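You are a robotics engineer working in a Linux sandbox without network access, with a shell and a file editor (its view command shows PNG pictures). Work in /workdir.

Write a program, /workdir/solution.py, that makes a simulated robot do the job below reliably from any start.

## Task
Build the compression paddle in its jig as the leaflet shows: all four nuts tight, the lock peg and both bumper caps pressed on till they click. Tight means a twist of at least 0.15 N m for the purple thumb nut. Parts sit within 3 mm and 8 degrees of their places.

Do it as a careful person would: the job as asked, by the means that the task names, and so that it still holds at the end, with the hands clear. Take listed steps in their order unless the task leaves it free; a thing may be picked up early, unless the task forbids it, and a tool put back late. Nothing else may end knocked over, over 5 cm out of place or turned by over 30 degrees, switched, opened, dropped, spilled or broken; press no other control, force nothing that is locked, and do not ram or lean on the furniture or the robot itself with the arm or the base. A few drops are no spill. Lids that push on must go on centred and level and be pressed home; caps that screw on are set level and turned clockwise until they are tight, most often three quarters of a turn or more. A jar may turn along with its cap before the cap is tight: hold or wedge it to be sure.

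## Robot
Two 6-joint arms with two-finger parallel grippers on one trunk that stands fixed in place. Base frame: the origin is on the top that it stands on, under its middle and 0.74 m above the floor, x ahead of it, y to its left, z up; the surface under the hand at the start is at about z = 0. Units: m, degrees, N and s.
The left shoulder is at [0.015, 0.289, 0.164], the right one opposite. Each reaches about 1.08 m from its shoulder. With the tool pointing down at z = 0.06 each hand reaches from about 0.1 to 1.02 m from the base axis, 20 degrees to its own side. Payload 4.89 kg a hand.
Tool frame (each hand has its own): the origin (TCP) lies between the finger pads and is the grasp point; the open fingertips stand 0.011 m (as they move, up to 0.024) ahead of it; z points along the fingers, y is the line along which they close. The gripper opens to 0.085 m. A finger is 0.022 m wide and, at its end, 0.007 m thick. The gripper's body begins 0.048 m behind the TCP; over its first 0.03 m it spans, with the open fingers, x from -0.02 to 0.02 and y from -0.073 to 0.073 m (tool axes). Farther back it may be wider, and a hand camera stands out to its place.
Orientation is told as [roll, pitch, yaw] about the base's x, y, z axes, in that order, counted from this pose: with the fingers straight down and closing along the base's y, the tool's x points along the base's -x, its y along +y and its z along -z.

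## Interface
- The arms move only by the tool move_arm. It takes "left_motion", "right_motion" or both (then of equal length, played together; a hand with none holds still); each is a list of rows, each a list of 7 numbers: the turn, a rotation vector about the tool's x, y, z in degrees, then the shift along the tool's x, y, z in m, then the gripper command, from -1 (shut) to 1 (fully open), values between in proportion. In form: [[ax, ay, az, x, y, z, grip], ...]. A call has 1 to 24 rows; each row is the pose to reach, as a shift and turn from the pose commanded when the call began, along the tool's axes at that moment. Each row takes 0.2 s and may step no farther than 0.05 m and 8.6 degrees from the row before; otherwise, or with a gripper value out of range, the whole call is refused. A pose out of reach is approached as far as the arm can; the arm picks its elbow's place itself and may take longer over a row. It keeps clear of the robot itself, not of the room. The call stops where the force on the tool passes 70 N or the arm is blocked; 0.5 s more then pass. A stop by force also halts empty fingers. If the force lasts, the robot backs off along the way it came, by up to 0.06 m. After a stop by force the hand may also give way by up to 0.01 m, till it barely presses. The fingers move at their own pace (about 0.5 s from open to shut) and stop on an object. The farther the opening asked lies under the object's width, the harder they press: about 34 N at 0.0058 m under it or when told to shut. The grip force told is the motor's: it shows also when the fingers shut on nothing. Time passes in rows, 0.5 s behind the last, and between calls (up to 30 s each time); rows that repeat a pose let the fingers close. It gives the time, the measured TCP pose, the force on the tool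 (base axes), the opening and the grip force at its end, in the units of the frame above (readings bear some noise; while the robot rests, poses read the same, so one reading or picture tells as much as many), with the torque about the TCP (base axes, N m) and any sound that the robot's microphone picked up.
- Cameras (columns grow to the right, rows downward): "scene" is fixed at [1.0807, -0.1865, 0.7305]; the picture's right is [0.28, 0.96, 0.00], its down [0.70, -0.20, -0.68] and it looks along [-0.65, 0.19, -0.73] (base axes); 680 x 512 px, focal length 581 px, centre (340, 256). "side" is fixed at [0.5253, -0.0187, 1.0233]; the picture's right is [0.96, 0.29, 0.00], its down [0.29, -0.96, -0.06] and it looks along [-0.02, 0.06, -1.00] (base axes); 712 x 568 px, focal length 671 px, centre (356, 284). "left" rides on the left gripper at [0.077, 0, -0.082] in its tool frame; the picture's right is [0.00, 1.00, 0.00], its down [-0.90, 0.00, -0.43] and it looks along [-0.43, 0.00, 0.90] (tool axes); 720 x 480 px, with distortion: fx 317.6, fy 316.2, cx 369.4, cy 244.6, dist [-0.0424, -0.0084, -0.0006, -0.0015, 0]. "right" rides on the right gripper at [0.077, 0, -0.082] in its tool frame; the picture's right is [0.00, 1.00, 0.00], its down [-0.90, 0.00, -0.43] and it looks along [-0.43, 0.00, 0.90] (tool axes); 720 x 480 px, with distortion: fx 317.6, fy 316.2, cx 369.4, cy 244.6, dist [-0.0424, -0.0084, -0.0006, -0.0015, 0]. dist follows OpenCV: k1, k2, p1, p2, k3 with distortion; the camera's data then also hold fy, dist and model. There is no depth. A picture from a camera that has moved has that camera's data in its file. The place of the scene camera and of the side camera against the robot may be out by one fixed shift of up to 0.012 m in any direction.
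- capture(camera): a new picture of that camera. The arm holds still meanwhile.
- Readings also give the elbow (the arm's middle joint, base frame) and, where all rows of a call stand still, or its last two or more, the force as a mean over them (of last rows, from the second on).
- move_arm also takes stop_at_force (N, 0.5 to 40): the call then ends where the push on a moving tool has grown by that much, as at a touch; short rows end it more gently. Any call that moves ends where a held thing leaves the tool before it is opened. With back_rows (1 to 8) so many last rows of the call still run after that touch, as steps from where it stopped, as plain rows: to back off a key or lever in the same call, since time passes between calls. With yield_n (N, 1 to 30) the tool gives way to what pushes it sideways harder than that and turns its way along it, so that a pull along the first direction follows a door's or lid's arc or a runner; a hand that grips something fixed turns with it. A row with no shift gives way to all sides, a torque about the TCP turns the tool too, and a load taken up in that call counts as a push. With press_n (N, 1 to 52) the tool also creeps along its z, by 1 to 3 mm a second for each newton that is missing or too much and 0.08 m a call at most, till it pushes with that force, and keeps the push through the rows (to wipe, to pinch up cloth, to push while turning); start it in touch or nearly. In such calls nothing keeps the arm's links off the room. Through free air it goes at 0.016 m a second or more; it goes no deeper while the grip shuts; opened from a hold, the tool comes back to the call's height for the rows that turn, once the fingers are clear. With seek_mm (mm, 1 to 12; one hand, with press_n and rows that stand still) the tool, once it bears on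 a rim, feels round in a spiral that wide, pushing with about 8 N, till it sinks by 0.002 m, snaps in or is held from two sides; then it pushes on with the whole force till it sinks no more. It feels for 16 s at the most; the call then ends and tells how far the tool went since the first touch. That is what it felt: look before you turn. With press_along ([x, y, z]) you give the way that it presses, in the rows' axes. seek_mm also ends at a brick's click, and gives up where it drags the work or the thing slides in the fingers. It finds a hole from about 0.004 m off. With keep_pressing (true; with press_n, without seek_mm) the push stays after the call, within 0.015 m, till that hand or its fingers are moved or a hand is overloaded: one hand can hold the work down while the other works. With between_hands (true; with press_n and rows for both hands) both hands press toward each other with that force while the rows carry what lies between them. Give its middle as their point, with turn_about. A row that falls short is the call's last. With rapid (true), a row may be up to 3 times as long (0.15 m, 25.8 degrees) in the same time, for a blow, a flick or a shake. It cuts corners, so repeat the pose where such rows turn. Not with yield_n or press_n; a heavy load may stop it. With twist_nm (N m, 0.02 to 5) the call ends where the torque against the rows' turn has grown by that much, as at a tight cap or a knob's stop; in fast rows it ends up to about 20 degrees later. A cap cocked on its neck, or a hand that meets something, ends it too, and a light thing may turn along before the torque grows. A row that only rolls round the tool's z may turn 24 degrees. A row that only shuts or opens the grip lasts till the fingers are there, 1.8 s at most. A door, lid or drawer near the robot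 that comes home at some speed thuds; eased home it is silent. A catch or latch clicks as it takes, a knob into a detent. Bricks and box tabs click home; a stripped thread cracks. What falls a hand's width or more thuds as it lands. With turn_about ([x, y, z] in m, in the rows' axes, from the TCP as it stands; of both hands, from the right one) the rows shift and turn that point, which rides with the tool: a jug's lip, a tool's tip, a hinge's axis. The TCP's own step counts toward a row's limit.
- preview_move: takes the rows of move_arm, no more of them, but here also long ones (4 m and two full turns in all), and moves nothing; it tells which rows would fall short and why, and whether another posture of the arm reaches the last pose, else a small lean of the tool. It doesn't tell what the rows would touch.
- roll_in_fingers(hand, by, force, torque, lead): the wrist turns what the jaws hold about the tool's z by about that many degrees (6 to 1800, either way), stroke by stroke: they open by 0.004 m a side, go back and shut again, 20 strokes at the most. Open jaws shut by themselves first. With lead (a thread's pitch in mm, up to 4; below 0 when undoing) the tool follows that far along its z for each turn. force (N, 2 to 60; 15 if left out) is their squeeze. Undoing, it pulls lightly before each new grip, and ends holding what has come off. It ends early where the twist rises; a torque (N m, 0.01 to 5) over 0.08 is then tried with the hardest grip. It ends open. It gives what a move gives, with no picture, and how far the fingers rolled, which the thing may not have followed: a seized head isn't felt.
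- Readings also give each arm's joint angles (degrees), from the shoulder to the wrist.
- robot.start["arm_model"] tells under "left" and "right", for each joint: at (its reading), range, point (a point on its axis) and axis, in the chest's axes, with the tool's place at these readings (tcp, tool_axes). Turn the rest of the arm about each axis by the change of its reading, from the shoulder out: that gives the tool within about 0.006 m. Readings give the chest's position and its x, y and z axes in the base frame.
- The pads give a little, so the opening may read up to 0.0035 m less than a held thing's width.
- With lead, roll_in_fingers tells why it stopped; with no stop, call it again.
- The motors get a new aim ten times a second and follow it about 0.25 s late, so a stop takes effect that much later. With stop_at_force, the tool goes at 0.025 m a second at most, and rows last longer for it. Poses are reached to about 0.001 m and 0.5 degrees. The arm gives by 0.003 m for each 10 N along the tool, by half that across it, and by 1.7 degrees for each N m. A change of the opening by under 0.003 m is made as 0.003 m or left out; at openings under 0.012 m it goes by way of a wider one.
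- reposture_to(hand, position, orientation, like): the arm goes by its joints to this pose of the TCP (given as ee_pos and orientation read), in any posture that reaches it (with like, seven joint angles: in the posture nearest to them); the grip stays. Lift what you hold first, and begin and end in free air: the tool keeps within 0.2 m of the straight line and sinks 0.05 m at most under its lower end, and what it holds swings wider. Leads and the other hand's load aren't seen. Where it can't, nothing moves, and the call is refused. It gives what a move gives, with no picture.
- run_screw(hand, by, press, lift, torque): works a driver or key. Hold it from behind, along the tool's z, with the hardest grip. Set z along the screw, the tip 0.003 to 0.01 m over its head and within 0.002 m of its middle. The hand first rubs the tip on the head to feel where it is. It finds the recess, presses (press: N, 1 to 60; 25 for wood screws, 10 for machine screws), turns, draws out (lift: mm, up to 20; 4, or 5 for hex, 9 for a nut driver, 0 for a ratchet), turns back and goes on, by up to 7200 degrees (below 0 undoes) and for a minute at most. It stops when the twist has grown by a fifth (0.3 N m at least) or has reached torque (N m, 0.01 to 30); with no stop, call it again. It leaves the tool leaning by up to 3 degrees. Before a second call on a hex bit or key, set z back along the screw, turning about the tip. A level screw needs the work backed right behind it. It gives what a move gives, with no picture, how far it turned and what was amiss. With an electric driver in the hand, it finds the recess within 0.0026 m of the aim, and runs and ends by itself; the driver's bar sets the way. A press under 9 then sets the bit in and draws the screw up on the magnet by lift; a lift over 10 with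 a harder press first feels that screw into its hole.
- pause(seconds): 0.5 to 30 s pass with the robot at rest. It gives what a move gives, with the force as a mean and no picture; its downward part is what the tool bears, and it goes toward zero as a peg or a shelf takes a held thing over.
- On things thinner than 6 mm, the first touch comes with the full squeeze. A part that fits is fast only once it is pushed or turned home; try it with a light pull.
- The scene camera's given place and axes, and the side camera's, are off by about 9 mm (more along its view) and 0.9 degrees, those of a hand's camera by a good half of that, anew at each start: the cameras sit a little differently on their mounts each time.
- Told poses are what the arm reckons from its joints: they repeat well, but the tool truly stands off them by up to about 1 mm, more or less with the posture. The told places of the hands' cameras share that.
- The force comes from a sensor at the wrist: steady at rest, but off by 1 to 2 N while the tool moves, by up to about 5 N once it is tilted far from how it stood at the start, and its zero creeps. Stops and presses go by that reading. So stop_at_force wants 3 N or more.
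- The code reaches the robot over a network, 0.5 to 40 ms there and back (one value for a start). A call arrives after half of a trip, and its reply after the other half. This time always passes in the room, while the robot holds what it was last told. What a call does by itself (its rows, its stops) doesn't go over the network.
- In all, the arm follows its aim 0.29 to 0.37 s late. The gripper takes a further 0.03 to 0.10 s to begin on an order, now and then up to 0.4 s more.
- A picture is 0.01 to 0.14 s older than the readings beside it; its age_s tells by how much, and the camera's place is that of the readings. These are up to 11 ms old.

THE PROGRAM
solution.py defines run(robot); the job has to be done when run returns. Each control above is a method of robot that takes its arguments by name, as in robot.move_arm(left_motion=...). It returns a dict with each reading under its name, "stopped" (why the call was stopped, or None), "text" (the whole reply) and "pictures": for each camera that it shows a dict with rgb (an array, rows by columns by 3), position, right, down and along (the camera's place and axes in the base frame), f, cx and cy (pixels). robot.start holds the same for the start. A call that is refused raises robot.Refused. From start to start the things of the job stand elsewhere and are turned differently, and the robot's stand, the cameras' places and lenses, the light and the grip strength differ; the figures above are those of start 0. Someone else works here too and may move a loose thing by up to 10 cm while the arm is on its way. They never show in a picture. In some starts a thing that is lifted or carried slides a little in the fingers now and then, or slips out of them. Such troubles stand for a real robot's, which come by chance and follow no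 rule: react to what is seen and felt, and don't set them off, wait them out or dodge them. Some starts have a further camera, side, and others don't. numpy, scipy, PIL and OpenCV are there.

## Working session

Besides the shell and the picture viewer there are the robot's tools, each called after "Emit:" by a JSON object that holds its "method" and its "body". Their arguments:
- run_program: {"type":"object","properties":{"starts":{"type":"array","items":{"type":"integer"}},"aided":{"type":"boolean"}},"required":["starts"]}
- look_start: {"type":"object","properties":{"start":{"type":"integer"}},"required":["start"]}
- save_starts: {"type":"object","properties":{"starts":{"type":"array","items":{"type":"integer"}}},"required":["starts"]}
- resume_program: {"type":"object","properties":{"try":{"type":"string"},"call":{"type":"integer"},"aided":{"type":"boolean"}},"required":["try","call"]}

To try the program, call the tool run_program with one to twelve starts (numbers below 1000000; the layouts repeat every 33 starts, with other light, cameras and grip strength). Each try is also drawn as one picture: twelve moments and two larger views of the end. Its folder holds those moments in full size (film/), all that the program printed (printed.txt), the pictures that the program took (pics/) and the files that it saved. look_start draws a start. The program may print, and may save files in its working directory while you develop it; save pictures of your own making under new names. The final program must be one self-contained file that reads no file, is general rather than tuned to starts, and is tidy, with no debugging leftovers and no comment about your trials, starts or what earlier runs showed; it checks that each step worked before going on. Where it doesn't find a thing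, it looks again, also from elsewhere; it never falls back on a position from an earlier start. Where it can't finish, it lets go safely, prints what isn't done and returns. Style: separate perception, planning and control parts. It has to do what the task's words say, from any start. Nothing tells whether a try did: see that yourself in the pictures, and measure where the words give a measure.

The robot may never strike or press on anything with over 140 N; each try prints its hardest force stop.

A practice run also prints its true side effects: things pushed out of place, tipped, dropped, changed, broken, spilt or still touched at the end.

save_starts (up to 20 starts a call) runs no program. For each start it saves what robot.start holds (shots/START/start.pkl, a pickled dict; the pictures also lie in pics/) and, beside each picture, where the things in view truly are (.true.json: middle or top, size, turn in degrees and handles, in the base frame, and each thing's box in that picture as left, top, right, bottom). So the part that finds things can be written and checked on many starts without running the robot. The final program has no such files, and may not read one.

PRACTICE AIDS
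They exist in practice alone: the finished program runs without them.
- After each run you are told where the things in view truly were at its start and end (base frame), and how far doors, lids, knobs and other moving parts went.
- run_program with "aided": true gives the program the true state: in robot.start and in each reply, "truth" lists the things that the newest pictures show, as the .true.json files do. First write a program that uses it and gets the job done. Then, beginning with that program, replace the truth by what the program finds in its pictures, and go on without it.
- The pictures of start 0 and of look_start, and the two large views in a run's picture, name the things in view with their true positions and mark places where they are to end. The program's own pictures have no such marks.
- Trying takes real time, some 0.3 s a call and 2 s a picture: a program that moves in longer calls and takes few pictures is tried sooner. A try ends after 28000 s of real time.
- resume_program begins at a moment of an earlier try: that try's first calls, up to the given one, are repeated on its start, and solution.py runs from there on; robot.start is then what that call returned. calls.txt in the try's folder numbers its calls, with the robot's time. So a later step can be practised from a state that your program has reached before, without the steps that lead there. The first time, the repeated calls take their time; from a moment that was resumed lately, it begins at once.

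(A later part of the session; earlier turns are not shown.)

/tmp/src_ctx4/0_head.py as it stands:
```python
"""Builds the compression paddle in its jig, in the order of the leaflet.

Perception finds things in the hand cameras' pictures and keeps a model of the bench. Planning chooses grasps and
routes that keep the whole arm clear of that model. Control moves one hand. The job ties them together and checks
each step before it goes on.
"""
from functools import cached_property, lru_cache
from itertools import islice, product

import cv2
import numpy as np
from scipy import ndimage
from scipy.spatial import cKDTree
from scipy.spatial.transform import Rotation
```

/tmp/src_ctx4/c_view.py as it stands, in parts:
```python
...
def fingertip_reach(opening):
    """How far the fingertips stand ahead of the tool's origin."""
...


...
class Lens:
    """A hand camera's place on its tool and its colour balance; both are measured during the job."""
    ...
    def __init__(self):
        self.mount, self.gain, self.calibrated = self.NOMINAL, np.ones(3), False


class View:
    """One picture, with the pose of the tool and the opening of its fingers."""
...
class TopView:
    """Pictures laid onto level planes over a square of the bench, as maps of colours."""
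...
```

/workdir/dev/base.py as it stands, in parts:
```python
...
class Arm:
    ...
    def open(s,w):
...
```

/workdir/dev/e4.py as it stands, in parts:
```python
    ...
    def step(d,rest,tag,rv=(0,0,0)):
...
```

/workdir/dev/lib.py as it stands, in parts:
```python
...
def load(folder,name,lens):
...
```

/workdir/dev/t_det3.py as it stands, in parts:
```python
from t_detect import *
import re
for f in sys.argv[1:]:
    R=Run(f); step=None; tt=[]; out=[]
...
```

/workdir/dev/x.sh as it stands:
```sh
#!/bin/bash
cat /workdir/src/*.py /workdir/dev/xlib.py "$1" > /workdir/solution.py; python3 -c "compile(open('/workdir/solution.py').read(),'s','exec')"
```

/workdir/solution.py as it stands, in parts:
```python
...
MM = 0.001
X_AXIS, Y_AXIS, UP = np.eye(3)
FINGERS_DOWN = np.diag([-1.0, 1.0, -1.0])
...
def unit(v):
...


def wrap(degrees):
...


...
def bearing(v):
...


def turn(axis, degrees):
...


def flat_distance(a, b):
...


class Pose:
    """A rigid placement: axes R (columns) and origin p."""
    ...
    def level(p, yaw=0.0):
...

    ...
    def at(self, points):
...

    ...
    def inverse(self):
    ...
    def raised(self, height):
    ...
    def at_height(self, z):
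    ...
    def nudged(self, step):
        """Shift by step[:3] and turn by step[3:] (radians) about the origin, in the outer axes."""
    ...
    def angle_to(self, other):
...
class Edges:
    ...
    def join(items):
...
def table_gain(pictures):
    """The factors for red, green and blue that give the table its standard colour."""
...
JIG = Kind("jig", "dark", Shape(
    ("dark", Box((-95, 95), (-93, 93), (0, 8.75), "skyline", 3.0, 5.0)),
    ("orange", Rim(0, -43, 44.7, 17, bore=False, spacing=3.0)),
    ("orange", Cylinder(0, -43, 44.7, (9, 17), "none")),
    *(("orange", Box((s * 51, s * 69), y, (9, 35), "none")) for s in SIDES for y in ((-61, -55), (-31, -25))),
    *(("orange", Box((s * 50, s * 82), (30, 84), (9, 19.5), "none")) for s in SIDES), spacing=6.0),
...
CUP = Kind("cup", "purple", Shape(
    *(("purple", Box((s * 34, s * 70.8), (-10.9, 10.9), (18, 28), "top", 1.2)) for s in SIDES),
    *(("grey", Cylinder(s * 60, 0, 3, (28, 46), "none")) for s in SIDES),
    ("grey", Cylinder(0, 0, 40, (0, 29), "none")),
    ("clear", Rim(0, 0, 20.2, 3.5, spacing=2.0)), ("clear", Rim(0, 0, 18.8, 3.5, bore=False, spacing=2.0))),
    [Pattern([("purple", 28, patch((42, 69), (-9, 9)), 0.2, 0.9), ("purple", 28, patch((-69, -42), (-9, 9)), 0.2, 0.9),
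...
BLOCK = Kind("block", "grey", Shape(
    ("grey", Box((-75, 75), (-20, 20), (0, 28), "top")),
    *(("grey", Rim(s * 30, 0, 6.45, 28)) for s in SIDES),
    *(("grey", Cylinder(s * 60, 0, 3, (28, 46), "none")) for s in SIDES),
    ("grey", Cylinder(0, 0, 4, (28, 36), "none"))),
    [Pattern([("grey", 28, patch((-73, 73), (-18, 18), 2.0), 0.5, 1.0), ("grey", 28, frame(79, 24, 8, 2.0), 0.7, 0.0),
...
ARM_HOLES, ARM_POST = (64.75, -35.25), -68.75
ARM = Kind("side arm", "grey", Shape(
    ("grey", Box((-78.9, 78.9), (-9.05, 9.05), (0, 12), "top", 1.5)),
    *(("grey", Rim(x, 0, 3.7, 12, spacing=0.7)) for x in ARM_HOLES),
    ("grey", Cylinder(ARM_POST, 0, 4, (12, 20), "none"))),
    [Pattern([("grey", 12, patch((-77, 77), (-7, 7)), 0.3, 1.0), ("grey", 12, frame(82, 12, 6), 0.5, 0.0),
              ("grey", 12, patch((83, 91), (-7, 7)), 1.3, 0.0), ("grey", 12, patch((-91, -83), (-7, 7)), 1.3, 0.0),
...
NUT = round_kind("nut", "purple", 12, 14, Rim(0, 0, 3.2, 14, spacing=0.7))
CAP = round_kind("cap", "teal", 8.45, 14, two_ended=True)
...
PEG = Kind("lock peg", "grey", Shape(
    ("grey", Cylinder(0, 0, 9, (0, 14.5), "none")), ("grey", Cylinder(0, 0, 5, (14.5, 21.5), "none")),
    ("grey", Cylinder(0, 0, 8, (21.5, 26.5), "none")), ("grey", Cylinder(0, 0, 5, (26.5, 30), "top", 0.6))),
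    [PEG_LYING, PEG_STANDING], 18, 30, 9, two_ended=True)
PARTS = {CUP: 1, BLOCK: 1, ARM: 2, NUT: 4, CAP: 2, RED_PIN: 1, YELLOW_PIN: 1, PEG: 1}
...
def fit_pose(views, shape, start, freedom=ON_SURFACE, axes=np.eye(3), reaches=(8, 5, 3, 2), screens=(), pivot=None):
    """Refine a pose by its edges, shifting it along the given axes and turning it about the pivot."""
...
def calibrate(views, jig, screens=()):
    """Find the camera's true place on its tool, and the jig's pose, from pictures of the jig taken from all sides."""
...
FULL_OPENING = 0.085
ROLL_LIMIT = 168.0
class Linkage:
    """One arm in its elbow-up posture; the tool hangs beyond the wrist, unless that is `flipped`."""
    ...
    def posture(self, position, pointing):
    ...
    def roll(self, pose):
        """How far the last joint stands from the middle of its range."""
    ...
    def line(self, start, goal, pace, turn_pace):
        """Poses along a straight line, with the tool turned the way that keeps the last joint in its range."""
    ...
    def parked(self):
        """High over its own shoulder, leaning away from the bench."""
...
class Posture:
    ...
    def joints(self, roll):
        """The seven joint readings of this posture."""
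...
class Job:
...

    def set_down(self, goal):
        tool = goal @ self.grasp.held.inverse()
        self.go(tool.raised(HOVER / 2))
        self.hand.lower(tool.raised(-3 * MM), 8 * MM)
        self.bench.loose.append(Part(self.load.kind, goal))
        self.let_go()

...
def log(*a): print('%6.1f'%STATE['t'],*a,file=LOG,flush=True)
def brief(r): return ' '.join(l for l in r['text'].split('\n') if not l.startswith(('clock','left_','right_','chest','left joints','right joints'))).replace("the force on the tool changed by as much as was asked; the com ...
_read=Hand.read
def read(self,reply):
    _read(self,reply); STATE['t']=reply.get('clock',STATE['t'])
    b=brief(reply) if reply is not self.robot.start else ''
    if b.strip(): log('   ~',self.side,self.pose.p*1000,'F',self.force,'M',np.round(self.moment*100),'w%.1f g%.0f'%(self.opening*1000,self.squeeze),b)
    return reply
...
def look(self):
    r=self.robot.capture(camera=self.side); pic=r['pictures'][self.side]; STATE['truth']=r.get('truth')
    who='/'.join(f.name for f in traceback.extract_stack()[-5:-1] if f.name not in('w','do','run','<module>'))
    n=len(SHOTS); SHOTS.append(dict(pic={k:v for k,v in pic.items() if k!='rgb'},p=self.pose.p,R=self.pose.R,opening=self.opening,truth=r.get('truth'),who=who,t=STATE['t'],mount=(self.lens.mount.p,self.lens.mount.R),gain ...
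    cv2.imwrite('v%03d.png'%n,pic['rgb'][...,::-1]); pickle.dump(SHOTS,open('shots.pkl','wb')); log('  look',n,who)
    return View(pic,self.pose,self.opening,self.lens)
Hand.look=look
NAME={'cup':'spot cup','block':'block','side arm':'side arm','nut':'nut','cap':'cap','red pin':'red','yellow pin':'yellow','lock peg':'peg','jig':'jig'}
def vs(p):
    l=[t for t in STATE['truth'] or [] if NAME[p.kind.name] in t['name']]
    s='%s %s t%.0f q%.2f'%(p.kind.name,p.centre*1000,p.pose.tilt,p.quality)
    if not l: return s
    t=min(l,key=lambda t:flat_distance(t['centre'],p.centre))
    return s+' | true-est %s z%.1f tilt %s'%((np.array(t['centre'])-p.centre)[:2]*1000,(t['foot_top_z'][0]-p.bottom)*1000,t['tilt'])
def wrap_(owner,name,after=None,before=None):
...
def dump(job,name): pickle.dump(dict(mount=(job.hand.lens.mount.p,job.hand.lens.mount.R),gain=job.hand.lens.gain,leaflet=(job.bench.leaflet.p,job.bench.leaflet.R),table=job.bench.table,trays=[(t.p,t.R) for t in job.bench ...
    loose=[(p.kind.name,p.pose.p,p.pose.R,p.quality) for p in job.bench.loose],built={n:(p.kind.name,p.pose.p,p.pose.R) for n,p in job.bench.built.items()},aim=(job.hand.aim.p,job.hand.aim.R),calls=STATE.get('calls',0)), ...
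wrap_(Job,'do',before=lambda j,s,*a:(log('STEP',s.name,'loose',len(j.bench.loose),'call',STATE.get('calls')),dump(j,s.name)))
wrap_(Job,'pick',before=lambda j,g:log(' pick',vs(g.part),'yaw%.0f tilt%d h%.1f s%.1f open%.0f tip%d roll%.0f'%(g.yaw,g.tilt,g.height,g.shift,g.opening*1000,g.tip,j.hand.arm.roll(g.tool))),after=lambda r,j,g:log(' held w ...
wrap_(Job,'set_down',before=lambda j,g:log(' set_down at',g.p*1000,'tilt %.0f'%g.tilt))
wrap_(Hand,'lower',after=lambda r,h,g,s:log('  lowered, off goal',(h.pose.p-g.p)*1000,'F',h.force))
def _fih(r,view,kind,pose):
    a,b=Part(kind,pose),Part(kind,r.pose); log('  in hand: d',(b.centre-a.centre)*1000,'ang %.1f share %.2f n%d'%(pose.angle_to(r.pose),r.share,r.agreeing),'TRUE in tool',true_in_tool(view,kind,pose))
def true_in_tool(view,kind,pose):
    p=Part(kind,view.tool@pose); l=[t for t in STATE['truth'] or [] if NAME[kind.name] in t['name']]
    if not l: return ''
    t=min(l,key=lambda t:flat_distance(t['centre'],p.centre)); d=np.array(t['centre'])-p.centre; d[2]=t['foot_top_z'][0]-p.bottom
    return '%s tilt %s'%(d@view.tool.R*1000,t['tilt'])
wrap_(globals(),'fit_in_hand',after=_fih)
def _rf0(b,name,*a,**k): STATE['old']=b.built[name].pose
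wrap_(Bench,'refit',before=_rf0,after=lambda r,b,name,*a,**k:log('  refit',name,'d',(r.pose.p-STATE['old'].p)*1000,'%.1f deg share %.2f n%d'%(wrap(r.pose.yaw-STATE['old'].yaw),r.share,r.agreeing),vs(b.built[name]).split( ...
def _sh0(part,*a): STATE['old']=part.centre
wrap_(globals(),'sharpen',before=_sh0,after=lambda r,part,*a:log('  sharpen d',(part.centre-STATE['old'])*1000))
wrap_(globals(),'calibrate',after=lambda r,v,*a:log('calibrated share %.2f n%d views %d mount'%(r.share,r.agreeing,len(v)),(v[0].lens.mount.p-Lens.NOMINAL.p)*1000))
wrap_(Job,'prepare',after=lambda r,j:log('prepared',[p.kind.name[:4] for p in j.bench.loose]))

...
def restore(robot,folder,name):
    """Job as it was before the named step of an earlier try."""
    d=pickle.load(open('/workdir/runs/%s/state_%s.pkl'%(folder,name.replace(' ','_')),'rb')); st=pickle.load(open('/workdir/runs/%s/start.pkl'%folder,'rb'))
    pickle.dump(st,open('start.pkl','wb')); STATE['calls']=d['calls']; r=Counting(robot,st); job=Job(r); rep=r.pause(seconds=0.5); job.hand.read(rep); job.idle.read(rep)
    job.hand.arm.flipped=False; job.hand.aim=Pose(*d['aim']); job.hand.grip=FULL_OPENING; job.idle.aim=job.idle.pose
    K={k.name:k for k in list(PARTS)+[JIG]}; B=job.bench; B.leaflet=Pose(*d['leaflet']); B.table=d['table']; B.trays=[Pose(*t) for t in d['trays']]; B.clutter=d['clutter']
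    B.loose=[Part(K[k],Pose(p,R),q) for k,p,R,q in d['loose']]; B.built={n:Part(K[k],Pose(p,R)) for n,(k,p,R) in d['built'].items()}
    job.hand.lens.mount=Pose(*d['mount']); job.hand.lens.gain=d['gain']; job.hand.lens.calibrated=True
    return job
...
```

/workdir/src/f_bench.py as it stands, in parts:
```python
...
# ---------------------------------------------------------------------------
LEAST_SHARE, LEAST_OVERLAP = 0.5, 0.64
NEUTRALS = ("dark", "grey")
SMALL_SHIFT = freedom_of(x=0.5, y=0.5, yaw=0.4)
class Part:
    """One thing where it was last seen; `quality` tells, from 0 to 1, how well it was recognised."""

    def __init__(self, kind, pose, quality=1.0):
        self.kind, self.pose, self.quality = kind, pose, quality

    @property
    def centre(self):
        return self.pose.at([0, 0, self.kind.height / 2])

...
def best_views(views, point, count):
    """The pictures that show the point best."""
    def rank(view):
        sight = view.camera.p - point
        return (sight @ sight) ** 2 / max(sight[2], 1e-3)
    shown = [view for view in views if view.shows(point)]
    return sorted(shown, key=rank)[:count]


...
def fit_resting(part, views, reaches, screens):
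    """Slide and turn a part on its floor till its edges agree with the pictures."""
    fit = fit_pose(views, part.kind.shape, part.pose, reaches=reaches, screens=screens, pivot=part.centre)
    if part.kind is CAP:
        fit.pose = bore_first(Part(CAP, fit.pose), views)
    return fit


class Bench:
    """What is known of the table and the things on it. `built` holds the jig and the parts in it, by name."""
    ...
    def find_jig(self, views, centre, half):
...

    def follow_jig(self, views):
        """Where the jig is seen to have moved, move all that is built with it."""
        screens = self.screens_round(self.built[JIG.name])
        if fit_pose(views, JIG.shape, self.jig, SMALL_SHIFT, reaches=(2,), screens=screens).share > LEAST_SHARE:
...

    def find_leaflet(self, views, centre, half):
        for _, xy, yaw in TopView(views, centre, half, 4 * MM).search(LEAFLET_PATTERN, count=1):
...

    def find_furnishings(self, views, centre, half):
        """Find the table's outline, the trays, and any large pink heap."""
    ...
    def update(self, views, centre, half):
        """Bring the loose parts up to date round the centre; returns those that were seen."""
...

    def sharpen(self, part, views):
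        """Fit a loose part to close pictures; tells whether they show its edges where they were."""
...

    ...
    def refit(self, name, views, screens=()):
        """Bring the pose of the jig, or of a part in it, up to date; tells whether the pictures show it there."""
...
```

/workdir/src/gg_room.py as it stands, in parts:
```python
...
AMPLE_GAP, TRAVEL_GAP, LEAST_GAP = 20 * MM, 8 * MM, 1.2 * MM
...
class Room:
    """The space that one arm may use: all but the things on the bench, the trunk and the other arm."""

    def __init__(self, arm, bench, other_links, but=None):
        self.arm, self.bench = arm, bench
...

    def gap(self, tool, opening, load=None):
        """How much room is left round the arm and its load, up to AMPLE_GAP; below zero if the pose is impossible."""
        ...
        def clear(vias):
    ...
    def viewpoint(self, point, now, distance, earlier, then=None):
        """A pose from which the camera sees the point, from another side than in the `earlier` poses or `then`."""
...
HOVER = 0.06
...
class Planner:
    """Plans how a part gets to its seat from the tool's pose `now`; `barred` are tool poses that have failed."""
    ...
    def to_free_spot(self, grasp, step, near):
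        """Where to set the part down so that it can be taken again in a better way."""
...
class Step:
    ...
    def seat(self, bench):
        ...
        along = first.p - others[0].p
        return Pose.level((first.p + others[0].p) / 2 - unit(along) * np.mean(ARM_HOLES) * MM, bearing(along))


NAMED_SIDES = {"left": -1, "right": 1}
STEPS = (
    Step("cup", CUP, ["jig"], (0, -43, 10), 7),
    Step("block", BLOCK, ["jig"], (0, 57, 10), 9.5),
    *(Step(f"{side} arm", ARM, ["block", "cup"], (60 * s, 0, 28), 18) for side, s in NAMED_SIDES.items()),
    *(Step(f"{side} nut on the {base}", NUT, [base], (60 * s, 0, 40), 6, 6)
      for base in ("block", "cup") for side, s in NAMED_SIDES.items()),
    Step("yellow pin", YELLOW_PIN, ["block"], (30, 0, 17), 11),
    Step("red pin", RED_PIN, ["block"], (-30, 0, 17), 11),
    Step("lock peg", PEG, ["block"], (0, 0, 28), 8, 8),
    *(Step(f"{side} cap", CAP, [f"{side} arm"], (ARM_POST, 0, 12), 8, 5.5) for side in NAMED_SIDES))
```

```bash
cd /workdir; cp -r src /tmp/src_ctx5; cat > src/h_control.py <<'E'


# ---------------------------------------------------------------------------
# Control: one hand
# ---------------------------------------------------------------------------
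ROW_SHIFT, ROW_TURN, ROWS_PER_CALL = 0.04, 7.5, 24
TOUCH = 6.0
OVERSHOOT = 4 * MM


def fingers_down(position, yaw):
    return Pose(position, turn(UP, yaw) @ FINGERS_DOWN)


class Hand:
    """Moves one arm. `pose` is where the tool is, `aim` where it was last told to be."""

    def __init__(self, robot, side):
        self.robot, self.side = robot, side
        self.arm, self.lens = Linkage(robot.start, side), Lens()
        self.clicks = self.rolled = 0
        self.read(robot.start)
        self.aim, self.grip = self.pose, self.opening

    def read(self, reply):
        def told(name):
            return np.array(reply[f"{self.side}_{name}"], float)

        axes = Rotation.from_euler("xyz", told("orientation"), degrees=True).as_matrix() @ FINGERS_DOWN
        self.pose, self.opening = Pose(told("ee_pos"), axes), float(told("grip_width"))
        self.squeezes = told("grip_force") > 8
        self.clicks += bool(re.search("heard:.*(snap|click)", reply.get("text", "")))
        return reply

    def play(self, poses, **options):
        """One call through the given poses; tells whether it ran to its end."""
        command = float(np.clip(2 * self.grip / FULL_OPENING - 1, -1, 1))
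        steps = [self.aim.inverse() @ pose for pose in poses]
        rows = [[*Rotation.from_matrix(s.R).as_rotvec(degrees=True).tolist(), *s.p.tolist(), command] for s in steps]
        stopped = self.read(self.robot.move_arm(**{self.side + "_motion": rows}, **options))["stopped"]
        lag = np.r_[self.pose.p - poses[-1].p, Rotation.from_matrix(self.pose.R @ poses[-1].R.T).as_rotvec()]
        if stopped or not self.is_at(poses[-1]):
            self.aim = self.pose
        else:
            self.aim = poses[-1].nudged(0.4 * lag) if np.linalg.norm(steps[-1].p) > 0.02 else poses[-1]
        return not stopped

    def is_at(self, pose):
        return np.linalg.norm(self.pose.p - pose.p) < 2 * MM and self.pose.angle_to(pose) < 2

    def follow(self, *goals, pace=ROW_SHIFT, **options):
        """Go in straight lines through the goals; tells whether the last one was reached."""
        for way in (goals, goals[-1:]):
            poses = [self.aim]
            for goal in way:
                if np.linalg.norm(goal.p - poses[-1].p) > 0.01 * MM or goal.angle_to(poses[-1]) > 0.01:
                    poses += self.arm.line(poses[-1], goal, pace, ROW_TURN) + [goal] * (1 if goal is goals[-1] else 2)
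            for first in range(1, len(poses), ROWS_PER_CALL):
                if not self.play(poses[first:first + ROWS_PER_CALL], **options):
                    return False
            if self.is_at(goals[-1]) or options or np.linalg.norm(self.pose.p - goals[-1].p) > 0.02:
                break
        return self.is_at(goals[-1])

    def approach(self, goal):
        """Go straight to the goal unless something is touched on the way."""
        return self.follow(goal, pace=0.005, stop_at_force=TOUCH)

    def lower(self, goal, slow_from):
        """Go down to a touch that is expected at the goal; tells how much higher the tool has stopped."""
        if self.approach(goal.raised(slow_from)):
            self.follow(goal.raised(-OVERSHOOT), pace=0.002, stop_at_force=TOUCH)
        return self.pose.p[2] - goal.p[2]

    def lift(self, height):
        self.follow(self.aim.raised(height), pace=0.015)

    def set_grip(self, opening):
        self.grip = opening
        self.play([self.aim])

    def holds(self, width):
        return self.squeezes and abs(self.opening + 1 * MM - width) < 3.5 * MM

    def press(self, force, direction):
        self.play([self.aim] * 5, press_n=force, press_along=(direction @ self.aim.R).tolist())

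    def screw(self, degrees, torque, pitch):
        """Turn a nut clockwise in the fingers; tells whether the twist reached the torque."""
        reply = self.read(self.robot.roll_in_fingers(hand=self.side, by=degrees, force=15, torque=torque, lead=pitch))
        self.aim, self.grip = self.pose, self.opening
        self.rolled += reply["fingers rolled"]
        return "twist" in (reply["stopped"] or "")

    def unfold(self):
        """Bring a wrist that is flipped over into the usual posture."""
        if self.arm.flipped:
            self.follow(self.pose.at_height(0.45))
            self.arm.flipped = False
            goal = self.arm.pose(self.pose.p + 0.1 * X_AXIS, -UP, 0)
            like = [float(angle) for angle in self.arm.posture(goal.p, -UP).joints(0)]
            self.read(self.robot.reposture_to(hand=self.side, position=goal.p.tolist(),
                                              orientation=[0, 0, goal.yaw + 180], like=like))
            self.aim = self.pose

    def links(self):
        """Capsules round the arm and its hand as they stand."""
        hand = self.pose.at([0, 0, -0.12]), self.pose.p, 0.06
        return self.arm.posture(self.pose.p, self.pose.R[:, 2]).links() + [hand]

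    def look(self):
        picture = self.robot.capture(camera=self.side)["pictures"][self.side]
        return View(picture, self.pose, self.opening, self.lens)
E
cat > src/i_job.py <<'E'


# ---------------------------------------------------------------------------
# The job
# ---------------------------------------------------------------------------
SURVEY_HEIGHT, SURVEY_TURNS = 0.36, (0, 40, -40)
SURVEY = ((0.56, -0.14, -45), (0.44, -0.02, -135), (0.33, 0.15, -135), (0.27, 0.2, -45), (0.36, 0.02, 45))  # x, y, yaw
CALIBRATION = ((-150, 0.14, 0, 0), (-100, 0.10, -0.04, 0.04), (-50, 0.08, -0.03, 0), (0, 0.08, 0, 0),
               (50, 0.14, -0.02, 0.02), (100, 0.10, -0.04, -0.04), (150, 0.08, -0.03, 0))  # roll, height, shift
WORK_AREA = (0.4, -0.03)
ATTEMPTS = 8
SEAT_TOLERANCE = 2.5 * MM
NUT_TORQUE, NUT_PITCH = 0.25, 1.0
PRESS_FORCES = range(10, 51, 5)


class Setback(Exception):
    """Something went wrong that a fresh attempt may mend."""


class Job:
    """The left hand builds the paddle; the right one, whose arm would brush the leaflet, keeps out of the way."""

    def __init__(self, robot):
        self.robot, self.troubles = robot, (Setback, robot.Refused)
        self.hand, self.idle = Hand(robot, "left"), Hand(robot, "right")
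        self.bench, self.to_do = Bench(), list(STEPS)
        self.grasp = self.load = self.seated = None
        self.work_views, self.looks, self.tried, self.barred = [], [], [], []

    # --- travelling --------------------------------------------------------

    def room(self, but=None):
        return Room(self.hand.arm, self.bench, self.idle.links(), but)

    def planner(self, but=None, now=None):
        return Planner(self.room(but), now or self.hand.aim, self.barred)

    def check_load(self):
        if self.load and not self.hand.squeezes:
            raise Setback("the part left the fingers")

    def go(self, goal, opening=None):
        """Travel to the goal by a clear way, with the load or with the fingers this far open."""
        hand = self.hand
        widest = self.grasp.width if self.load else max(opening, hand.opening)
        route = goal and self.room().route(hand.aim, goal, widest, self.load)
        if not route and not self.load and hand.opening > opening + 3 * MM:
            hand.set_grip(opening)
            route = goal and self.room().route(hand.aim, goal, opening)
        if not route:
            raise Setback("there is no clear way")
        if not self.load:
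            hand.grip = opening
        arrived = hand.follow(*route, pace=0.03 if self.load else ROW_SHIFT)
        self.check_load()
        if not arrived:
            self.barred.append(goal)
            raise Setback("the arm did not get there")
        if not self.load and abs(hand.opening - opening) > 3 * MM:
            hand.set_grip(opening)

    def go_clear(self):
        """Take the empty hand high over the jig."""
        self.go(self.hand.arm.pose(self.bench.jig.p + UP * SURVEY_HEIGHT, -UP, 0), FULL_OPENING)

    # --- looking -----------------------------------------------------------

    def survey(self, turned):
        hand, views = self.hand, []
        for x, y, yaw in SURVEY:
            pose = fingers_down((x, y, SURVEY_HEIGHT), yaw + turned)
            if abs(hand.arm.roll(pose)) < ROLL_LIMIT:
                hand.grip = FULL_OPENING
                hand.follow(hand.aim.at_height(SURVEY_HEIGHT), pose)
                views.append(hand.look())
        return views

    def measure_camera(self, views):
        """Look at the jig from all sides to learn the camera's true place; tells whether the pictures agree."""
        hand, jig, close = self.hand, self.bench.built[JIG.name], []
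        for roll, height, *shift in CALIBRATION:
            pose = hand.arm.pose(jig.pose.p + UP * height, -UP, roll) @ Pose((*shift, 0))
            if self.room().gap(pose, FULL_OPENING) >= AMPLE_GAP:
                self.go(pose, FULL_OPENING)
                close.append(hand.look())
        fit = calibrate(views + close, jig.pose)
        jig.pose = fit.pose
        return fit.share > LEAST_SHARE

    def prepare(self):
        """Clear the right arm away, find the jig, measure the camera on it, and map the bench."""
        bench, idle, views = self.bench, self.idle, []
        idle.follow(idle.aim.at_height(max(SURVEY_HEIGHT, idle.aim.p[2])), idle.arm.parked())
        self.hand.unfold()
        for turned in SURVEY_TURNS:
            views += self.survey(turned)
            self.hand.lens.gain = table_gain([view.raw for view in views])
            bench.find_jig(views, WORK_AREA, 0.4)
            bench.find_leaflet(views, WORK_AREA, 0.48)
            if bench.built and bench.leaflet and self.measure_camera(views):
                bench.find_leaflet(views, WORK_AREA, 0.48)
                bench.find_furnishings(views, (WORK_AREA[0] - 0.05, WORK_AREA[1]), 0.52)
                bench.update(views, WORK_AREA, 0.44)
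                return
        raise Setback("the jig and its leaflet were not found")

    def look_at(self, point, distance=0.085, then=None):
        """A picture of the point, from another side than the earlier ones of this step."""
        earlier = [tool for target, tool in self.looks if flat_distance(target, point) < 0.03]
        pose = self.room().viewpoint(point, self.hand.aim, distance, earlier, then)
        self.looks += [(point, pose)] if pose else []
        self.go(pose, FULL_OPENING)
        return self.hand.look()

    def look_round(self, point):
        """Look from some height, from two sides, at all that lies round the point."""
        point = np.r_[point[:2], 0.01]
        self.bench.update([self.look_at(point, 0.17) for _ in range(2)], point, 0.19)

    def search(self, kind):
        """Look over the whole bench, and closer at the jig and the trays, till a loose part of this kind is known."""
        bench = self.bench
        for turned in SURVEY_TURNS:
            for place in (None, bench.jig, *bench.trays):
                if any(part.kind is kind for part in bench.loose):
                    return
                if place:
                    self.look_round(place.p)
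                else:
                    self.go_clear()
                    bench.update(self.survey(turned), WORK_AREA, 0.44)

    def choose(self, kind):
        """The loose part of this kind that is likeliest to come easily."""
        def drawbacks(part):
            tries = sum(flat_distance(part.centre, spot) < 0.01 for spot in self.tried)
            if kind is PEG:
                return 0.1 * tries - part.quality
            return tries, not part.upright, flat_distance(part.centre, self.bench.jig.p)

        self.search(kind)
        parts = [part for part in self.bench.loose if part.kind is kind]
        if not parts:
            raise Setback(f"no {kind.name} was found")
        return min(parts, key=drawbacks)

    def inspect(self, step):
        """Look at the work, from further sides if need be; tells whether the step's part is seen where it was put."""
        bench = self.bench
        for _ in range(2):
            self.work_views = [self.look_at(bench.jig.at([0, 0, 0.04]), 0.11) for _ in range(2)]
            bench.follow_jig(self.work_views)
            for name, part in bench.built.items():
                if name != step.name and part.kind in (CUP, BLOCK, ARM):
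                    bench.refit(name, self.work_views)
            if bench.refit(step.name, self.work_views):
                return True
        return False

    # --- fetching ----------------------------------------------------------

    def plan(self, step, part, now=None):
        transfer = self.planner(part, now).plan(part, step)
        if transfer is None:
            raise Setback("there is no room to take the part")
        return transfer

    def close_in(self, step, part):
        """Look at a part from two sides, ending over it; returns its next transfer, or None if it has moved."""
        bench, hand = self.bench, self.hand
        draft = self.planner(part).plan(part, step)
        ahead = draft and draft.grasp.tool
        first = self.look_at(part.centre, then=ahead)
        seen = bench.recognise(part, first)
        if seen is None:
            bench.forget(part)
            self.look_round(part.centre)
            return None
        grasp = self.plan(step, seen, ahead).grasp
        self.go(grasp.tool.raised(HOVER), grasp.opening)
        second = hand.look()
        part = bench.recognise(seen, second) or seen
        if part not in bench.loose or flat_distance(part.centre, seen.centre) > 3 * MM:
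            return None
        bench.sharpen(part, [first, second])
        return self.plan(step, part)

    def pick(self, grasp):
        hand, part = self.hand, grasp.part
        self.go(grasp.tool.raised(HOVER), grasp.opening)
        reached = hand.approach(grasp.tool)
        if reached:
            hand.set_grip(grasp.width - (5 if part.kind is CUP else 7) * MM)
        if not (reached and hand.holds(grasp.width)):
            self.barred.append(grasp.tool)
            raise Setback("the fingers missed the part" if reached else "the fingers met something")
        self.bench.forget(part)
        self.grasp, self.load = grasp, Part(part.kind, grasp.held)
        hand.lift(HOVER)
        self.check_load()

    def let_go(self):
        self.hand.set_grip(self.grasp.opening)
        self.load = None
        self.hand.lift(HOVER)

    def set_down(self, goal):
        """Put the load on a free spot; returns it as a loose part."""
        tool, part = goal @ self.load.pose.inverse(), Part(self.load.kind, goal)
        self.go(tool.raised(HOVER / 2))
        self.hand.lower(tool, 5 * MM)
        self.bench.loose.append(part)
        self.let_go()
        return part

    def fetch(self, step):
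        """Get a part into the fingers so that it can go to its seat, moving it or turning it over first if need be."""
        part = None
        for _ in range(8):
            part = part or self.choose(step.kind)
            self.tried.append(part.centre)
            transfer, part = self.close_in(step, part), None
            if transfer:
                self.pick(transfer.grasp)
                if transfer.final:
                    return transfer
                part = self.set_down(transfer.goal)
        raise Setback("the part could not be taken")

    # --- putting in --------------------------------------------------------

    def insert(self, step, transfer):
        """Lower the load into its seat, aiming by a last look at the work."""
        hand, bench = self.hand, self.bench
        tool = step.seat(bench).inverse() @ transfer.goal @ self.load.pose.inverse()
        hand.clicks = hand.rolled = 0
        for _ in range(2):
            self.go((step.seat(bench) @ tool).raised(step.entry + 0.015))
            view = hand.look()
            in_the_way = [(step.kind.shape, view.tool @ self.load.pose)]
            if bench.follow_jig([view], in_the_way):
                self.work_views = []
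                continue
            for base in step.bases:
                bench.refit(base, self.work_views + [view], in_the_way)
            self.seated = (step.seat(bench) @ tool).raised(step.rest)
            excess = hand.lower(self.seated, step.entry - step.rest + 4 * MM)
            self.check_load()
            if abs(excess) < SEAT_TOLERANCE or hand.clicks:
                bench.built[step.name] = Part(step.kind, step.seat(bench).raised(step.rest))
                return
            hand.lift(0.015)
        raise Setback("the part does not go in")

    def screw_down(self, step):
        """Run the nut down its stud till it is tight."""
        hand, turns = self.hand, step.rest / MM / NUT_PITCH
        if not self.load:
            self.go(self.seated.raised(HOVER), self.grasp.opening)
            hand.approach(self.seated)
        self.load = None
        tight = any(hand.screw(720, NUT_TORQUE, NUT_PITCH) for _ in range(int(turns / 2) + 1))
        hand.lift(HOVER)
        if not tight or hand.rolled < (turns - 2) * 360:
            raise Setback("the nut does not run down tight")

    def press_home(self, step):
        """Push on the part's top with shut fingers, harder and harder, till it clicks."""
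        hand = self.hand
        if self.load:
            self.let_go()
        if hand.clicks:
            return
        top = step.seat(self.bench).p + UP * (step.kind.height + fingertip_reach(0))
        tool = Pose(top, self.seated.R)
        self.go(tool.raised(HOVER - step.kind.height), 0.0)
        if hand.lower(tool, step.rest + 5 * MM) > -SEAT_TOLERANCE:
            for force in PRESS_FORCES:
                if not hand.clicks:
                    hand.press(force, step.push(self.bench))
        hand.follow(tool.raised(HOVER - step.kind.height), pace=0.015)
        if not hand.clicks:
            raise Setback("the part does not click")

    def secure(self, step):
        """Finish off a part that is in its seat. The torque, a click or else a look shows that it is home."""
        if step.rest:
            (self.screw_down if step.kind is NUT else self.press_home)(step)
            self.bench.built[step.name].pose = step.seat(self.bench)
        elif self.load:
            self.let_go()
        if not self.inspect(step) and not step.rest:
            raise Setback("the part is not seen in its seat")

    # --- the whole job -----------------------------------------------------

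    def empty_hand(self):
        """Set down what is held, on a free spot or else where it was taken, or draw the empty fingers back."""
        hand = self.hand
        if self.load and hand.squeezes:
            transfer = self.planner().to_free_spot(self.grasp, self.to_do[0], hand.pose.p)
            self.set_down(transfer.goal if transfer else self.grasp.part.pose)
            return
        self.load = None
        if hand.squeezes:
            hand.set_grip(min(hand.opening + 0.01, FULL_OPENING))
        hand.lift(max(0.0, 0.11 - hand.aim.p[2]))

    def recover(self, step):
        """Empty the hand and take a fresh look at the place where things went wrong."""
        spot, held = self.hand.pose.p, self.load and self.hand.squeezes
        self.empty_hand()
        if step.name in self.bench.built:
            if self.inspect(step):
                return
            del self.bench.built[step.name]
        if not held:
            self.look_round(spot)

    def do(self, step):
        self.looks, self.tried, self.barred = [], [], []
        for attempt in range(ATTEMPTS):
            try:
                if attempt:
                    self.recover(step)
                if step.name not in self.bench.built:
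                    self.insert(step, self.fetch(step))
                self.secure(step)
                return
            except self.troubles as trouble:
                print(f"{step.name}: {trouble}")
        raise Setback(f"the {step.name} did not succeed in {ATTEMPTS} attempts")

    def finish(self):
        """Leave the bench with the hand empty and clear."""
        try:
            self.empty_hand()
            if self.bench.built:
                self.go_clear()
        except self.troubles:
            if self.load:
                self.hand.lower(self.hand.aim.at_height(0.0), 0.0)
                self.let_go()
        print("Not done: " + ", ".join(step.name for step in self.to_do) if self.to_do else "The paddle is built.")

    def run(self):
        try:
            self.prepare()
            while self.to_do:
                self.do(self.to_do[0])
                self.to_do.pop(0)
        except self.troubles as trouble:
            print(f"Stopping: {trouble}")
        finally:
            self.finish()


def run(robot):
    Job(robot).run()
E
python3 - <<'E'
p='src/0_head.py'; s=open(p).read(); s=s.replace('from functools import','import re\nfrom functools import'); open(p,'w').write(s)
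p='src/f_bench.py'; s=open(p).read()
old=s[s.index("    def follow_jig("):s.index("    def find_leaflet(")]
new='''    def follow_jig(self, views, screens=()):
        """Where the jig is seen to have moved, move all that is built with it; tells whether it has."""
        screens = self.screens + list(screens)
        covered = screens + [part.screen for part in self.built.values() if part.kind is not JIG]
        if fit_pose(views, JIG.shape, self.jig, SMALL_SHIFT, reaches=(2,), screens=covered).share > LEAST_SHARE:
            return False
        for _, xy, yaw in TopView(views, self.jig.p, 0.25, 4 * MM).search(JIG.pattern, count=1):
            fit = fit_pose(views, JIG.shape, Pose.level((*xy, 0), yaw), reaches=(12, 6, 3, 2), screens=screens)
            if fit.share > LEAST_SHARE and (flat_distance(fit.pose.p, self.jig.p) > 2 * MM
                                            or fit.pose.angle_to(self.jig) > 1.5):
                motion = fit.pose @ self.jig.inverse()
                for part in self.built.values():
                    part.pose = motion @ part.pose
                return True
        return False

'''
s=s.replace(old,new)
s=s.replace('''    def sharpen(self, part, views):''','''    def forget(self, part):
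        self.loose = [other for other in self.loose if other is not part]

    def recognise(self, part, view):
        """Update the bench round a part from a close picture; returns the part as seen in it, or None."""
        seen = [other for other in self.update([view], part.centre, 0.12) if other.kind is part.kind
                and flat_distance(other.centre, part.centre) < 0.02 and (other.kind is not PEG or other.quality > SURE)]
        if seen:
            return min(seen, key=lambda other: flat_distance(other.centre, part.centre))
        return part if part in self.loose and not part.kind.radius and self.sharpen(part, [view]) else None

    def sharpen(self, part, views):''')
s=s.replace("LEAST_SHARE, LEAST_OVERLAP = 0.5, 0.64","LEAST_SHARE, LEAST_OVERLAP, SURE = 0.5, 0.64, 0.62")
open(p,'w').write(s)
p='src/gg_room.py'; s=open(p).read()
s=s.replace('''bearing(along))


NAMED''','''bearing(along))

    def push(self, bench):
        """The direction of a press. On an arm's free end it leans inward, as a straight push would tip the work up."""
        inward = unit((bench.jig.at([0, -0.02, 0]) - self.seat(bench).p) * (1, 1, 0))
        return unit(0.55 * inward - UP) if self.kind is CAP else -UP


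NAMED''')
s=s.replace("(ARM_POST, 0, 12), 8, 5.5)","(ARM_POST, 0, 12), 8, 1.2)").replace('(0, 0, 28), 8, 8)','(0, 0, 28), 8, 7.5)')
open(p,'w').write(s)
p='src/c_view.py'; s=open(p).read()
s=s.replace("self.mount, self.gain, self.calibrated = self.NOMINAL, np.ones(3), False","self.mount, self.gain = self.NOMINAL, np.ones(3)")
open(p,'w').write(s)
E
cat > dev/xlib.py <<'E'


# ======== dev logging ========
import pickle,time,os,traceback
np.set_printoptions(precision=1,suppress=True,linewidth=200)
LOG=open('log.txt','w'); SHOTS=[]; STATE={'t':0,'job':None,'truth':None}
def log(*a): print('%6.1f'%STATE['t'],*a,file=LOG,flush=True)
def brief(r): return ' '.join(l for l in r['text'].split('\n') if not l.startswith(('clock','left_','right_','chest','left joints','right joints'))).replace("the force on the tool changed by as much as was asked; the commanded pose now lies on the row's line, as far along as the tool got",'TOUCH')[:300]
_read=Hand.read
def read(self,reply):
    _read(self,reply); STATE['t']=reply.get('clock',STATE['t']); self.force=np.array(reply[self.side+'_force']); self.moment=np.array(reply[self.side+'_moment']); self.squeeze=reply[self.side+'_grip_force']
    b=brief(reply) if reply is not self.robot.start else ''
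    if b.strip(): log('   ~',self.side,self.pose.p*1000,'F',self.force,'M',np.round(self.moment*100),'w%.1f g%.0f'%(self.opening*1000,self.squeeze),b)
    return reply
Hand.read=read
def look(self):
    r=self.robot.capture(camera=self.side); pic=r['pictures'][self.side]; STATE['truth']=r.get('truth')
    who='/'.join(f.name for f in traceback.extract_stack()[-7:-1] if f.name not in('w','do','run','_run','<module>','<listcomp>'))
    n=len(SHOTS); SHOTS.append(dict(pic={k:v for k,v in pic.items() if k!='rgb'},p=self.pose.p,R=self.pose.R,opening=self.opening,truth=r.get('truth'),who=who,t=STATE['t'],mount=(self.lens.mount.p,self.lens.mount.R),gain=self.lens.gain))
    cv2.imwrite('v%03d.png'%n,pic['rgb'][...,::-1]); pickle.dump(SHOTS,open('shots.pkl','wb')); log('  look',n,who)
    return View(pic,self.pose,self.opening,self.lens)
Hand.look=look
NAME={'cup':'spot cup','block':'block','side arm':'side arm','nut':'nut','cap':'cap','red pin':'red','yellow pin':'yellow','lock peg':'peg','jig':'jig'}
def vs(p):
    l=[t for t in STATE['truth'] or [] if NAME[p.kind.name] in t['name']]
    s='%s %s t%.0f q%.2f'%(p.kind.name,p.centre*1000,p.pose.tilt,p.quality)
    if not l: return s
    t=min(l,key=lambda t:flat_distance(t['centre'],p.centre))
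    return s+' | true-est %s z%.1f tilt %s'%((np.array(t['centre'])-p.centre)[:2]*1000,(t['foot_top_z'][0]-p.bottom)*1000,t['tilt'])
def wrap_(owner,name,after=None,before=None):
    f=getattr(owner,name) if isinstance(owner,type) else owner[name]
    def w(*a,**k):
        if before: before(*a,**k)
        r=f(*a,**k)
        if after: after(r,*a,**k)
        return r
    setattr(owner,name,w) if isinstance(owner,type) else owner.__setitem__(name,w)
_print=print
def print(*a,**k):
    if 'file' in k: return _print(*a,**k)
    log('PRINT',*a); _print('%.0f'%STATE['t'],*a)
def dump(job,name): pickle.dump(dict(mount=(job.hand.lens.mount.p,job.hand.lens.mount.R),gain=job.hand.lens.gain,leaflet=(job.bench.leaflet.p,job.bench.leaflet.R),table=job.bench.table,trays=[(t.p,t.R) for t in job.bench.trays],clutter=job.bench.clutter,
    loose=[(p.kind.name,p.pose.p,p.pose.R,p.quality) for p in job.bench.loose],built={n:(p.kind.name,p.pose.p,p.pose.R) for n,p in job.bench.built.items()},aim=(job.hand.aim.p,job.hand.aim.R),calls=STATE.get('calls',0)),open('state_%s.pkl'%name.replace(' ','_'),'wb'))
wrap_(Job,'do',before=lambda j,s,*a:(log('STEP',s.name,'loose',len(j.bench.loose),'call',STATE.get('calls')),dump(j,s.name)))
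wrap_(Job,'pick',before=lambda j,g:log(' pick',vs(g.part),'yaw%.0f tilt%d h%.1f s%.1f open%.0f tip%d roll%.0f'%(g.yaw,g.tilt,g.height,g.shift,g.opening*1000,g.tip,j.hand.arm.roll(g.tool))),after=lambda r,j,g:log(' held w%.1f g%.0f'%(j.hand.opening*1000,j.hand.squeeze)))
wrap_(Job,'set_down',before=lambda j,g:log(' set_down at',g.p*1000,'tilt %.0f'%g.tilt))
wrap_(Hand,'lower',after=lambda r,h,g,s:log('  lowered, off goal',(h.pose.p-g.p)*1000,'F',h.force))
wrap_(Hand,'press',after=lambda r,h,f,d:log('  press',f,h.pose.p*1000,'F',h.force,'clicks',h.clicks))
def true_in_tool(view,kind,pose):
    p=Part(kind,view.tool@pose); l=[t for t in STATE['truth'] or [] if NAME[kind.name] in t['name']]
    if not l: return ''
    t=min(l,key=lambda t:flat_distance(t['centre'],p.centre)); d=np.array(t['centre'])-p.centre; d[2]=t['foot_top_z'][0]-p.bottom
    return '%s tilt %s'%(d@view.tool.R*1000,t['tilt'])
wrap_(globals(),'fit_pose',after=lambda r,*a,**k:STATE.__setitem__('fit',r))
def _rf0(b,name,*a,**k): STATE['old']=b.built[name].pose
def _rf(ok,b,name,*a,**k):
    r=STATE['fit']; log('  refit' if ok else '  REFIT FAILED',name,'d',(r.pose.p-STATE['old'].p)*1000,'%.1f deg share %.2f n%d'%(wrap(r.pose.yaw-STATE['old'].yaw),r.share,r.agreeing),vs(b.built[name]).split('|')[-1] if STATE['truth'] else '')
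wrap_(Bench,'refit',before=_rf0,after=_rf)
def _fj(r,b,views,screens=()):
    log('  JIG MOVED' if r else '  jig','share %.2f n%d'%(STATE['fit'].share,STATE['fit'].agreeing),('in tool '+true_in_tool(views[0],STATE['job'].load.kind,STATE['job'].load.pose)) if screens and STATE['truth'] else '')
wrap_(Bench,'follow_jig',after=_fj)
def _sh0(b,part,*a): STATE['old']=part.centre
wrap_(Bench,'sharpen',before=_sh0,after=lambda r,b,part,*a:log('  sharpen',r,'d',(part.centre-STATE['old'])*1000,'share %.2f n%d'%(STATE['fit'].share,STATE['fit'].agreeing)))
wrap_(Bench,'recognise',after=lambda r,b,p,v:log('  recognised',vs(r) if r else 'NONE for '+vs(p)))
wrap_(globals(),'calibrate',after=lambda r,v,*a:log('calibrated share %.2f n%d views %d mount'%(r.share,r.agreeing,len(v)),(v[0].lens.mount.p-Lens.NOMINAL.p)*1000))
wrap_(Job,'prepare',after=lambda r,j:log('prepared',[p.kind.name[:4]+('%.2f'%p.quality if p.kind is PEG else '') for p in j.bench.loose]))
wrap_(Job,'__init__',after=lambda r,j,*a:STATE.__setitem__('job',j))

class Counting:
    def __init__(s,robot,start=None): s.r=robot; s.Refused=robot.Refused; s.start=start or robot.start
    def __getattr__(s,n):
        f=getattr(s.r,n)
        def w(**k):
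            r=f(**k); STATE['calls']=STATE.get('calls',0)+1; return r
        return w
def restore(robot,folder,name):
    """Job as it was before the named step of an earlier try."""
    d=pickle.load(open('/workdir/runs/%s/state_%s.pkl'%(folder,name.replace(' ','_')),'rb')); st=pickle.load(open('/workdir/runs/%s/start.pkl'%folder,'rb'))
    pickle.dump(st,open('start.pkl','wb')); STATE['calls']=d['calls']; r=Counting(robot,st); job=Job(r); rep=r.pause(seconds=0.5); job.hand.read(rep); job.idle.read(rep)
    job.hand.arm.flipped=False; job.hand.aim=Pose(*d['aim']); job.hand.grip=FULL_OPENING; job.idle.aim=job.idle.pose
    K={k.name:k for k in list(PARTS)+[JIG]}; B=job.bench; B.leaflet=Pose(*d['leaflet']); B.table=d['table']; B.trays=[Pose(*t) for t in d['trays']]; B.clutter=d['clutter']
    B.loose=[Part(K[k],Pose(p,R),q) for k,p,R,q in d['loose']]; B.built={n:Part(K[k],Pose(p,R)) for n,(k,p,R) in d['built'].items()}
    job.hand.lens.mount=Pose(*d['mount']); job.hand.lens.gain=d['gain']; job.to_do=job.to_do[[s.name for s in STEPS].index(name):]; job.prepare=lambda:None
    return job
_run=run
def run(robot):
    pickle.dump({k:v for k,v in robot.start.items() if k!='pictures'},open('start.pkl','wb'))
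    try: _run(Counting(robot))
    except Exception: log(traceback.format_exc()); raise
E
cat > dev/e12.py <<'E'

def run(robot):
    try: restore(robot,'014_start0','lock peg').run()
    except Exception: log(traceback.format_exc()); raise
E
dev/x.sh dev/e12.py; python3 -m pyflakes solution.py 2>&1 | head
```

```text
python3.13: No module named pyflakes
```

Emit:
{"method": "resume_program", "body": {"try": "014_start0", "call": 312, "aided": true}}

```text
start 0: the program crashed; ended at 1135 s after 7 calls; force stops 0; side effects: none; picture: runs/020_start0/film.png
truly, at the start (base frame, m): black paddle jig middle [0.387, -0.049, 0.018], turned 56.0 degrees; grey carrier block middle [0.504, -0.26, 0.027], turned 135.0 degrees; clear spot cup middle [0.143, 0.09, 0.027], turned 136.0 degrees; silver side arm middle [0.544, -0.199, 0.014], turned -135.0 degrees; red coding pin middle [0.624, -0.004, 0.006], turned 132.0 degrees; silver side arm middle [0.585, -0.158, 0.014], turned -135.0 degrees; yellow coding pin middle [0.68, -0.129, 0.016], turned 143.0 degrees; purple thumb nut middle [0.265, 0.121, 0.011], turned 136.0 degrees; purple thumb nut middle [0.184, 0.264, 0.011], turned -35.0 degrees; purple thumb nut middle [0.312, 0.17, 0.011], turned 136.0 degrees; purple thumb nut middle [0.22, 0.29, 0.011], turned -110.0 degrees; teal bumper cap middle [0.741, -0.227, 0.007], turned -81.0 degrees; teal bumper cap middle [0.679, -0.084, 0.007], turned 128.0 degrees; steel lock peg middle [0.211, 0.222, 0.013], turned -10.0 degrees; paddle arm tray middle [0.573, -0.191, 0.006], turned 135.0 degrees; paddle leaflet middle [0.197, -0.214, 0.133], turned 134.0 degrees
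truly, at the end (base frame, m): black paddle jig middle [0.387, -0.049, 0.018], turned 56.0 degrees; grey carrier block middle [0.34, -0.017, 0.033], turned 56.0 degrees; clear spot cup middle [0.423, -0.072, 0.033], turned -124.0 degrees; silver side arm middle [0.36, -0.102, 0.048], turned 56.0 degrees; red coding pin middle [0.323, -0.042, 0.039], turned 178.0 degrees; silver side arm middle [0.427, -0.003, 0.048], turned 56.0 degrees; yellow coding pin middle [0.357, 0.008, 0.039], turned 65.0 degrees; purple thumb nut middle [0.306, -0.067, 0.057], turned 131.0 degrees; purple thumb nut middle [0.389, -0.122, 0.057], turned -94.0 degrees; purple thumb nut middle [0.373, 0.033, 0.057], turned 109.0 degrees; purple thumb nut middle [0.456, -0.022, 0.057], turned -136.0 degrees; teal bumper cap middle [0.741, -0.227, 0.007], turned -81.0 degrees; teal bumper cap middle [0.679, -0.084, 0.007], turned 128.0 degrees; steel lock peg middle [0.113, 0.199, 0.013], turned -51.0 degrees; paddle leaflet middle [0.197, -0.214, 0.133], turned 134.0 degrees; paddle arm tray middle [0.573, -0.191, 0.006], turned 135.0 degrees
1135 Not done: lock peg, left cap, right cap
Traceback (most recent call last):
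  File "solution.py", line 2108, in run
    try: restore(robot,'014_start0','lock peg').run()
         ~~~~~~~~~~~~~~~~~~~~~~~~~~~~~~~~~~~~~~~~~~^^
  File "solution.py", line 2007, in run
    self.do(self.to_do[0])
    ~~~~~~~^^^^^^^^^^^^^^^
  File "solution.py", line 2050, in w
    r=f(*a,**k)
  File "solution.py", line 1984, in do
    self.insert(step, self.fetch(step))
                      ~~~~~~~~~~^^^^^^
  File "solution.py", line 1879, in fetch
    transfer, part = self.close_in(step, part), None
                     ~~~~~~~~~~~~~^^^^^^^^^^^^
  File "solution.py", line 1842, in close_in
    bench.sharpen(part, [first, second])
    ~~~~~~~~~~~~~^^^^^^^^^^^^^^^^^^^^^^^
  File "solution.py", line 2051, in w
    if after: after(r,*a,**k)
              ~~~~~^^^^^^^^^^
  File "solution.py", line 2079, in <lambda>
    wrap_(Bench,'sharpen',before=_sh0,after=lambda r,b,part,*a:log('  sharpen',r,'d',(part.centre-STATE['old'])*1000,'share %.2f n%d'%(STATE['fit'].share,STATE['fit'].agreeing)))
                                                                                                                                       ~~~~~^^^^^^^
KeyError: 'fit'
```

```bash
cd /workdir; sed -i "s/STATE={'t':0,'job':None,'truth':None}/STATE={'t':0,'job':None,'truth':None,'fit':Fit(None,0,1)}/" dev/xlib.py; dev/x.sh dev/e12.py; cat runs/020_start0/log.txt | head -8
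```

```text
1122.8 STEP lock peg loose 3 call 313
1126.3   look 0 fetch/close_in/look_at
1126.3   recognised lock peg [113.2 199.3  12.9] t94 q0.78 | true-est [-0.2 -0.3] z-2.0 tilt 94
1130.4   look 1 fetch/close_in
1130.4   recognised lock peg [113.1 199.1  12.9] t94 q0.90 | true-est [-0.1 -0.1] z-2.0 tilt 94
1134.8 PRINT Not done: lock peg, left cap, right cap
1134.8 Traceback (most recent call last):
  File "solution.py", line 2108, in run
```

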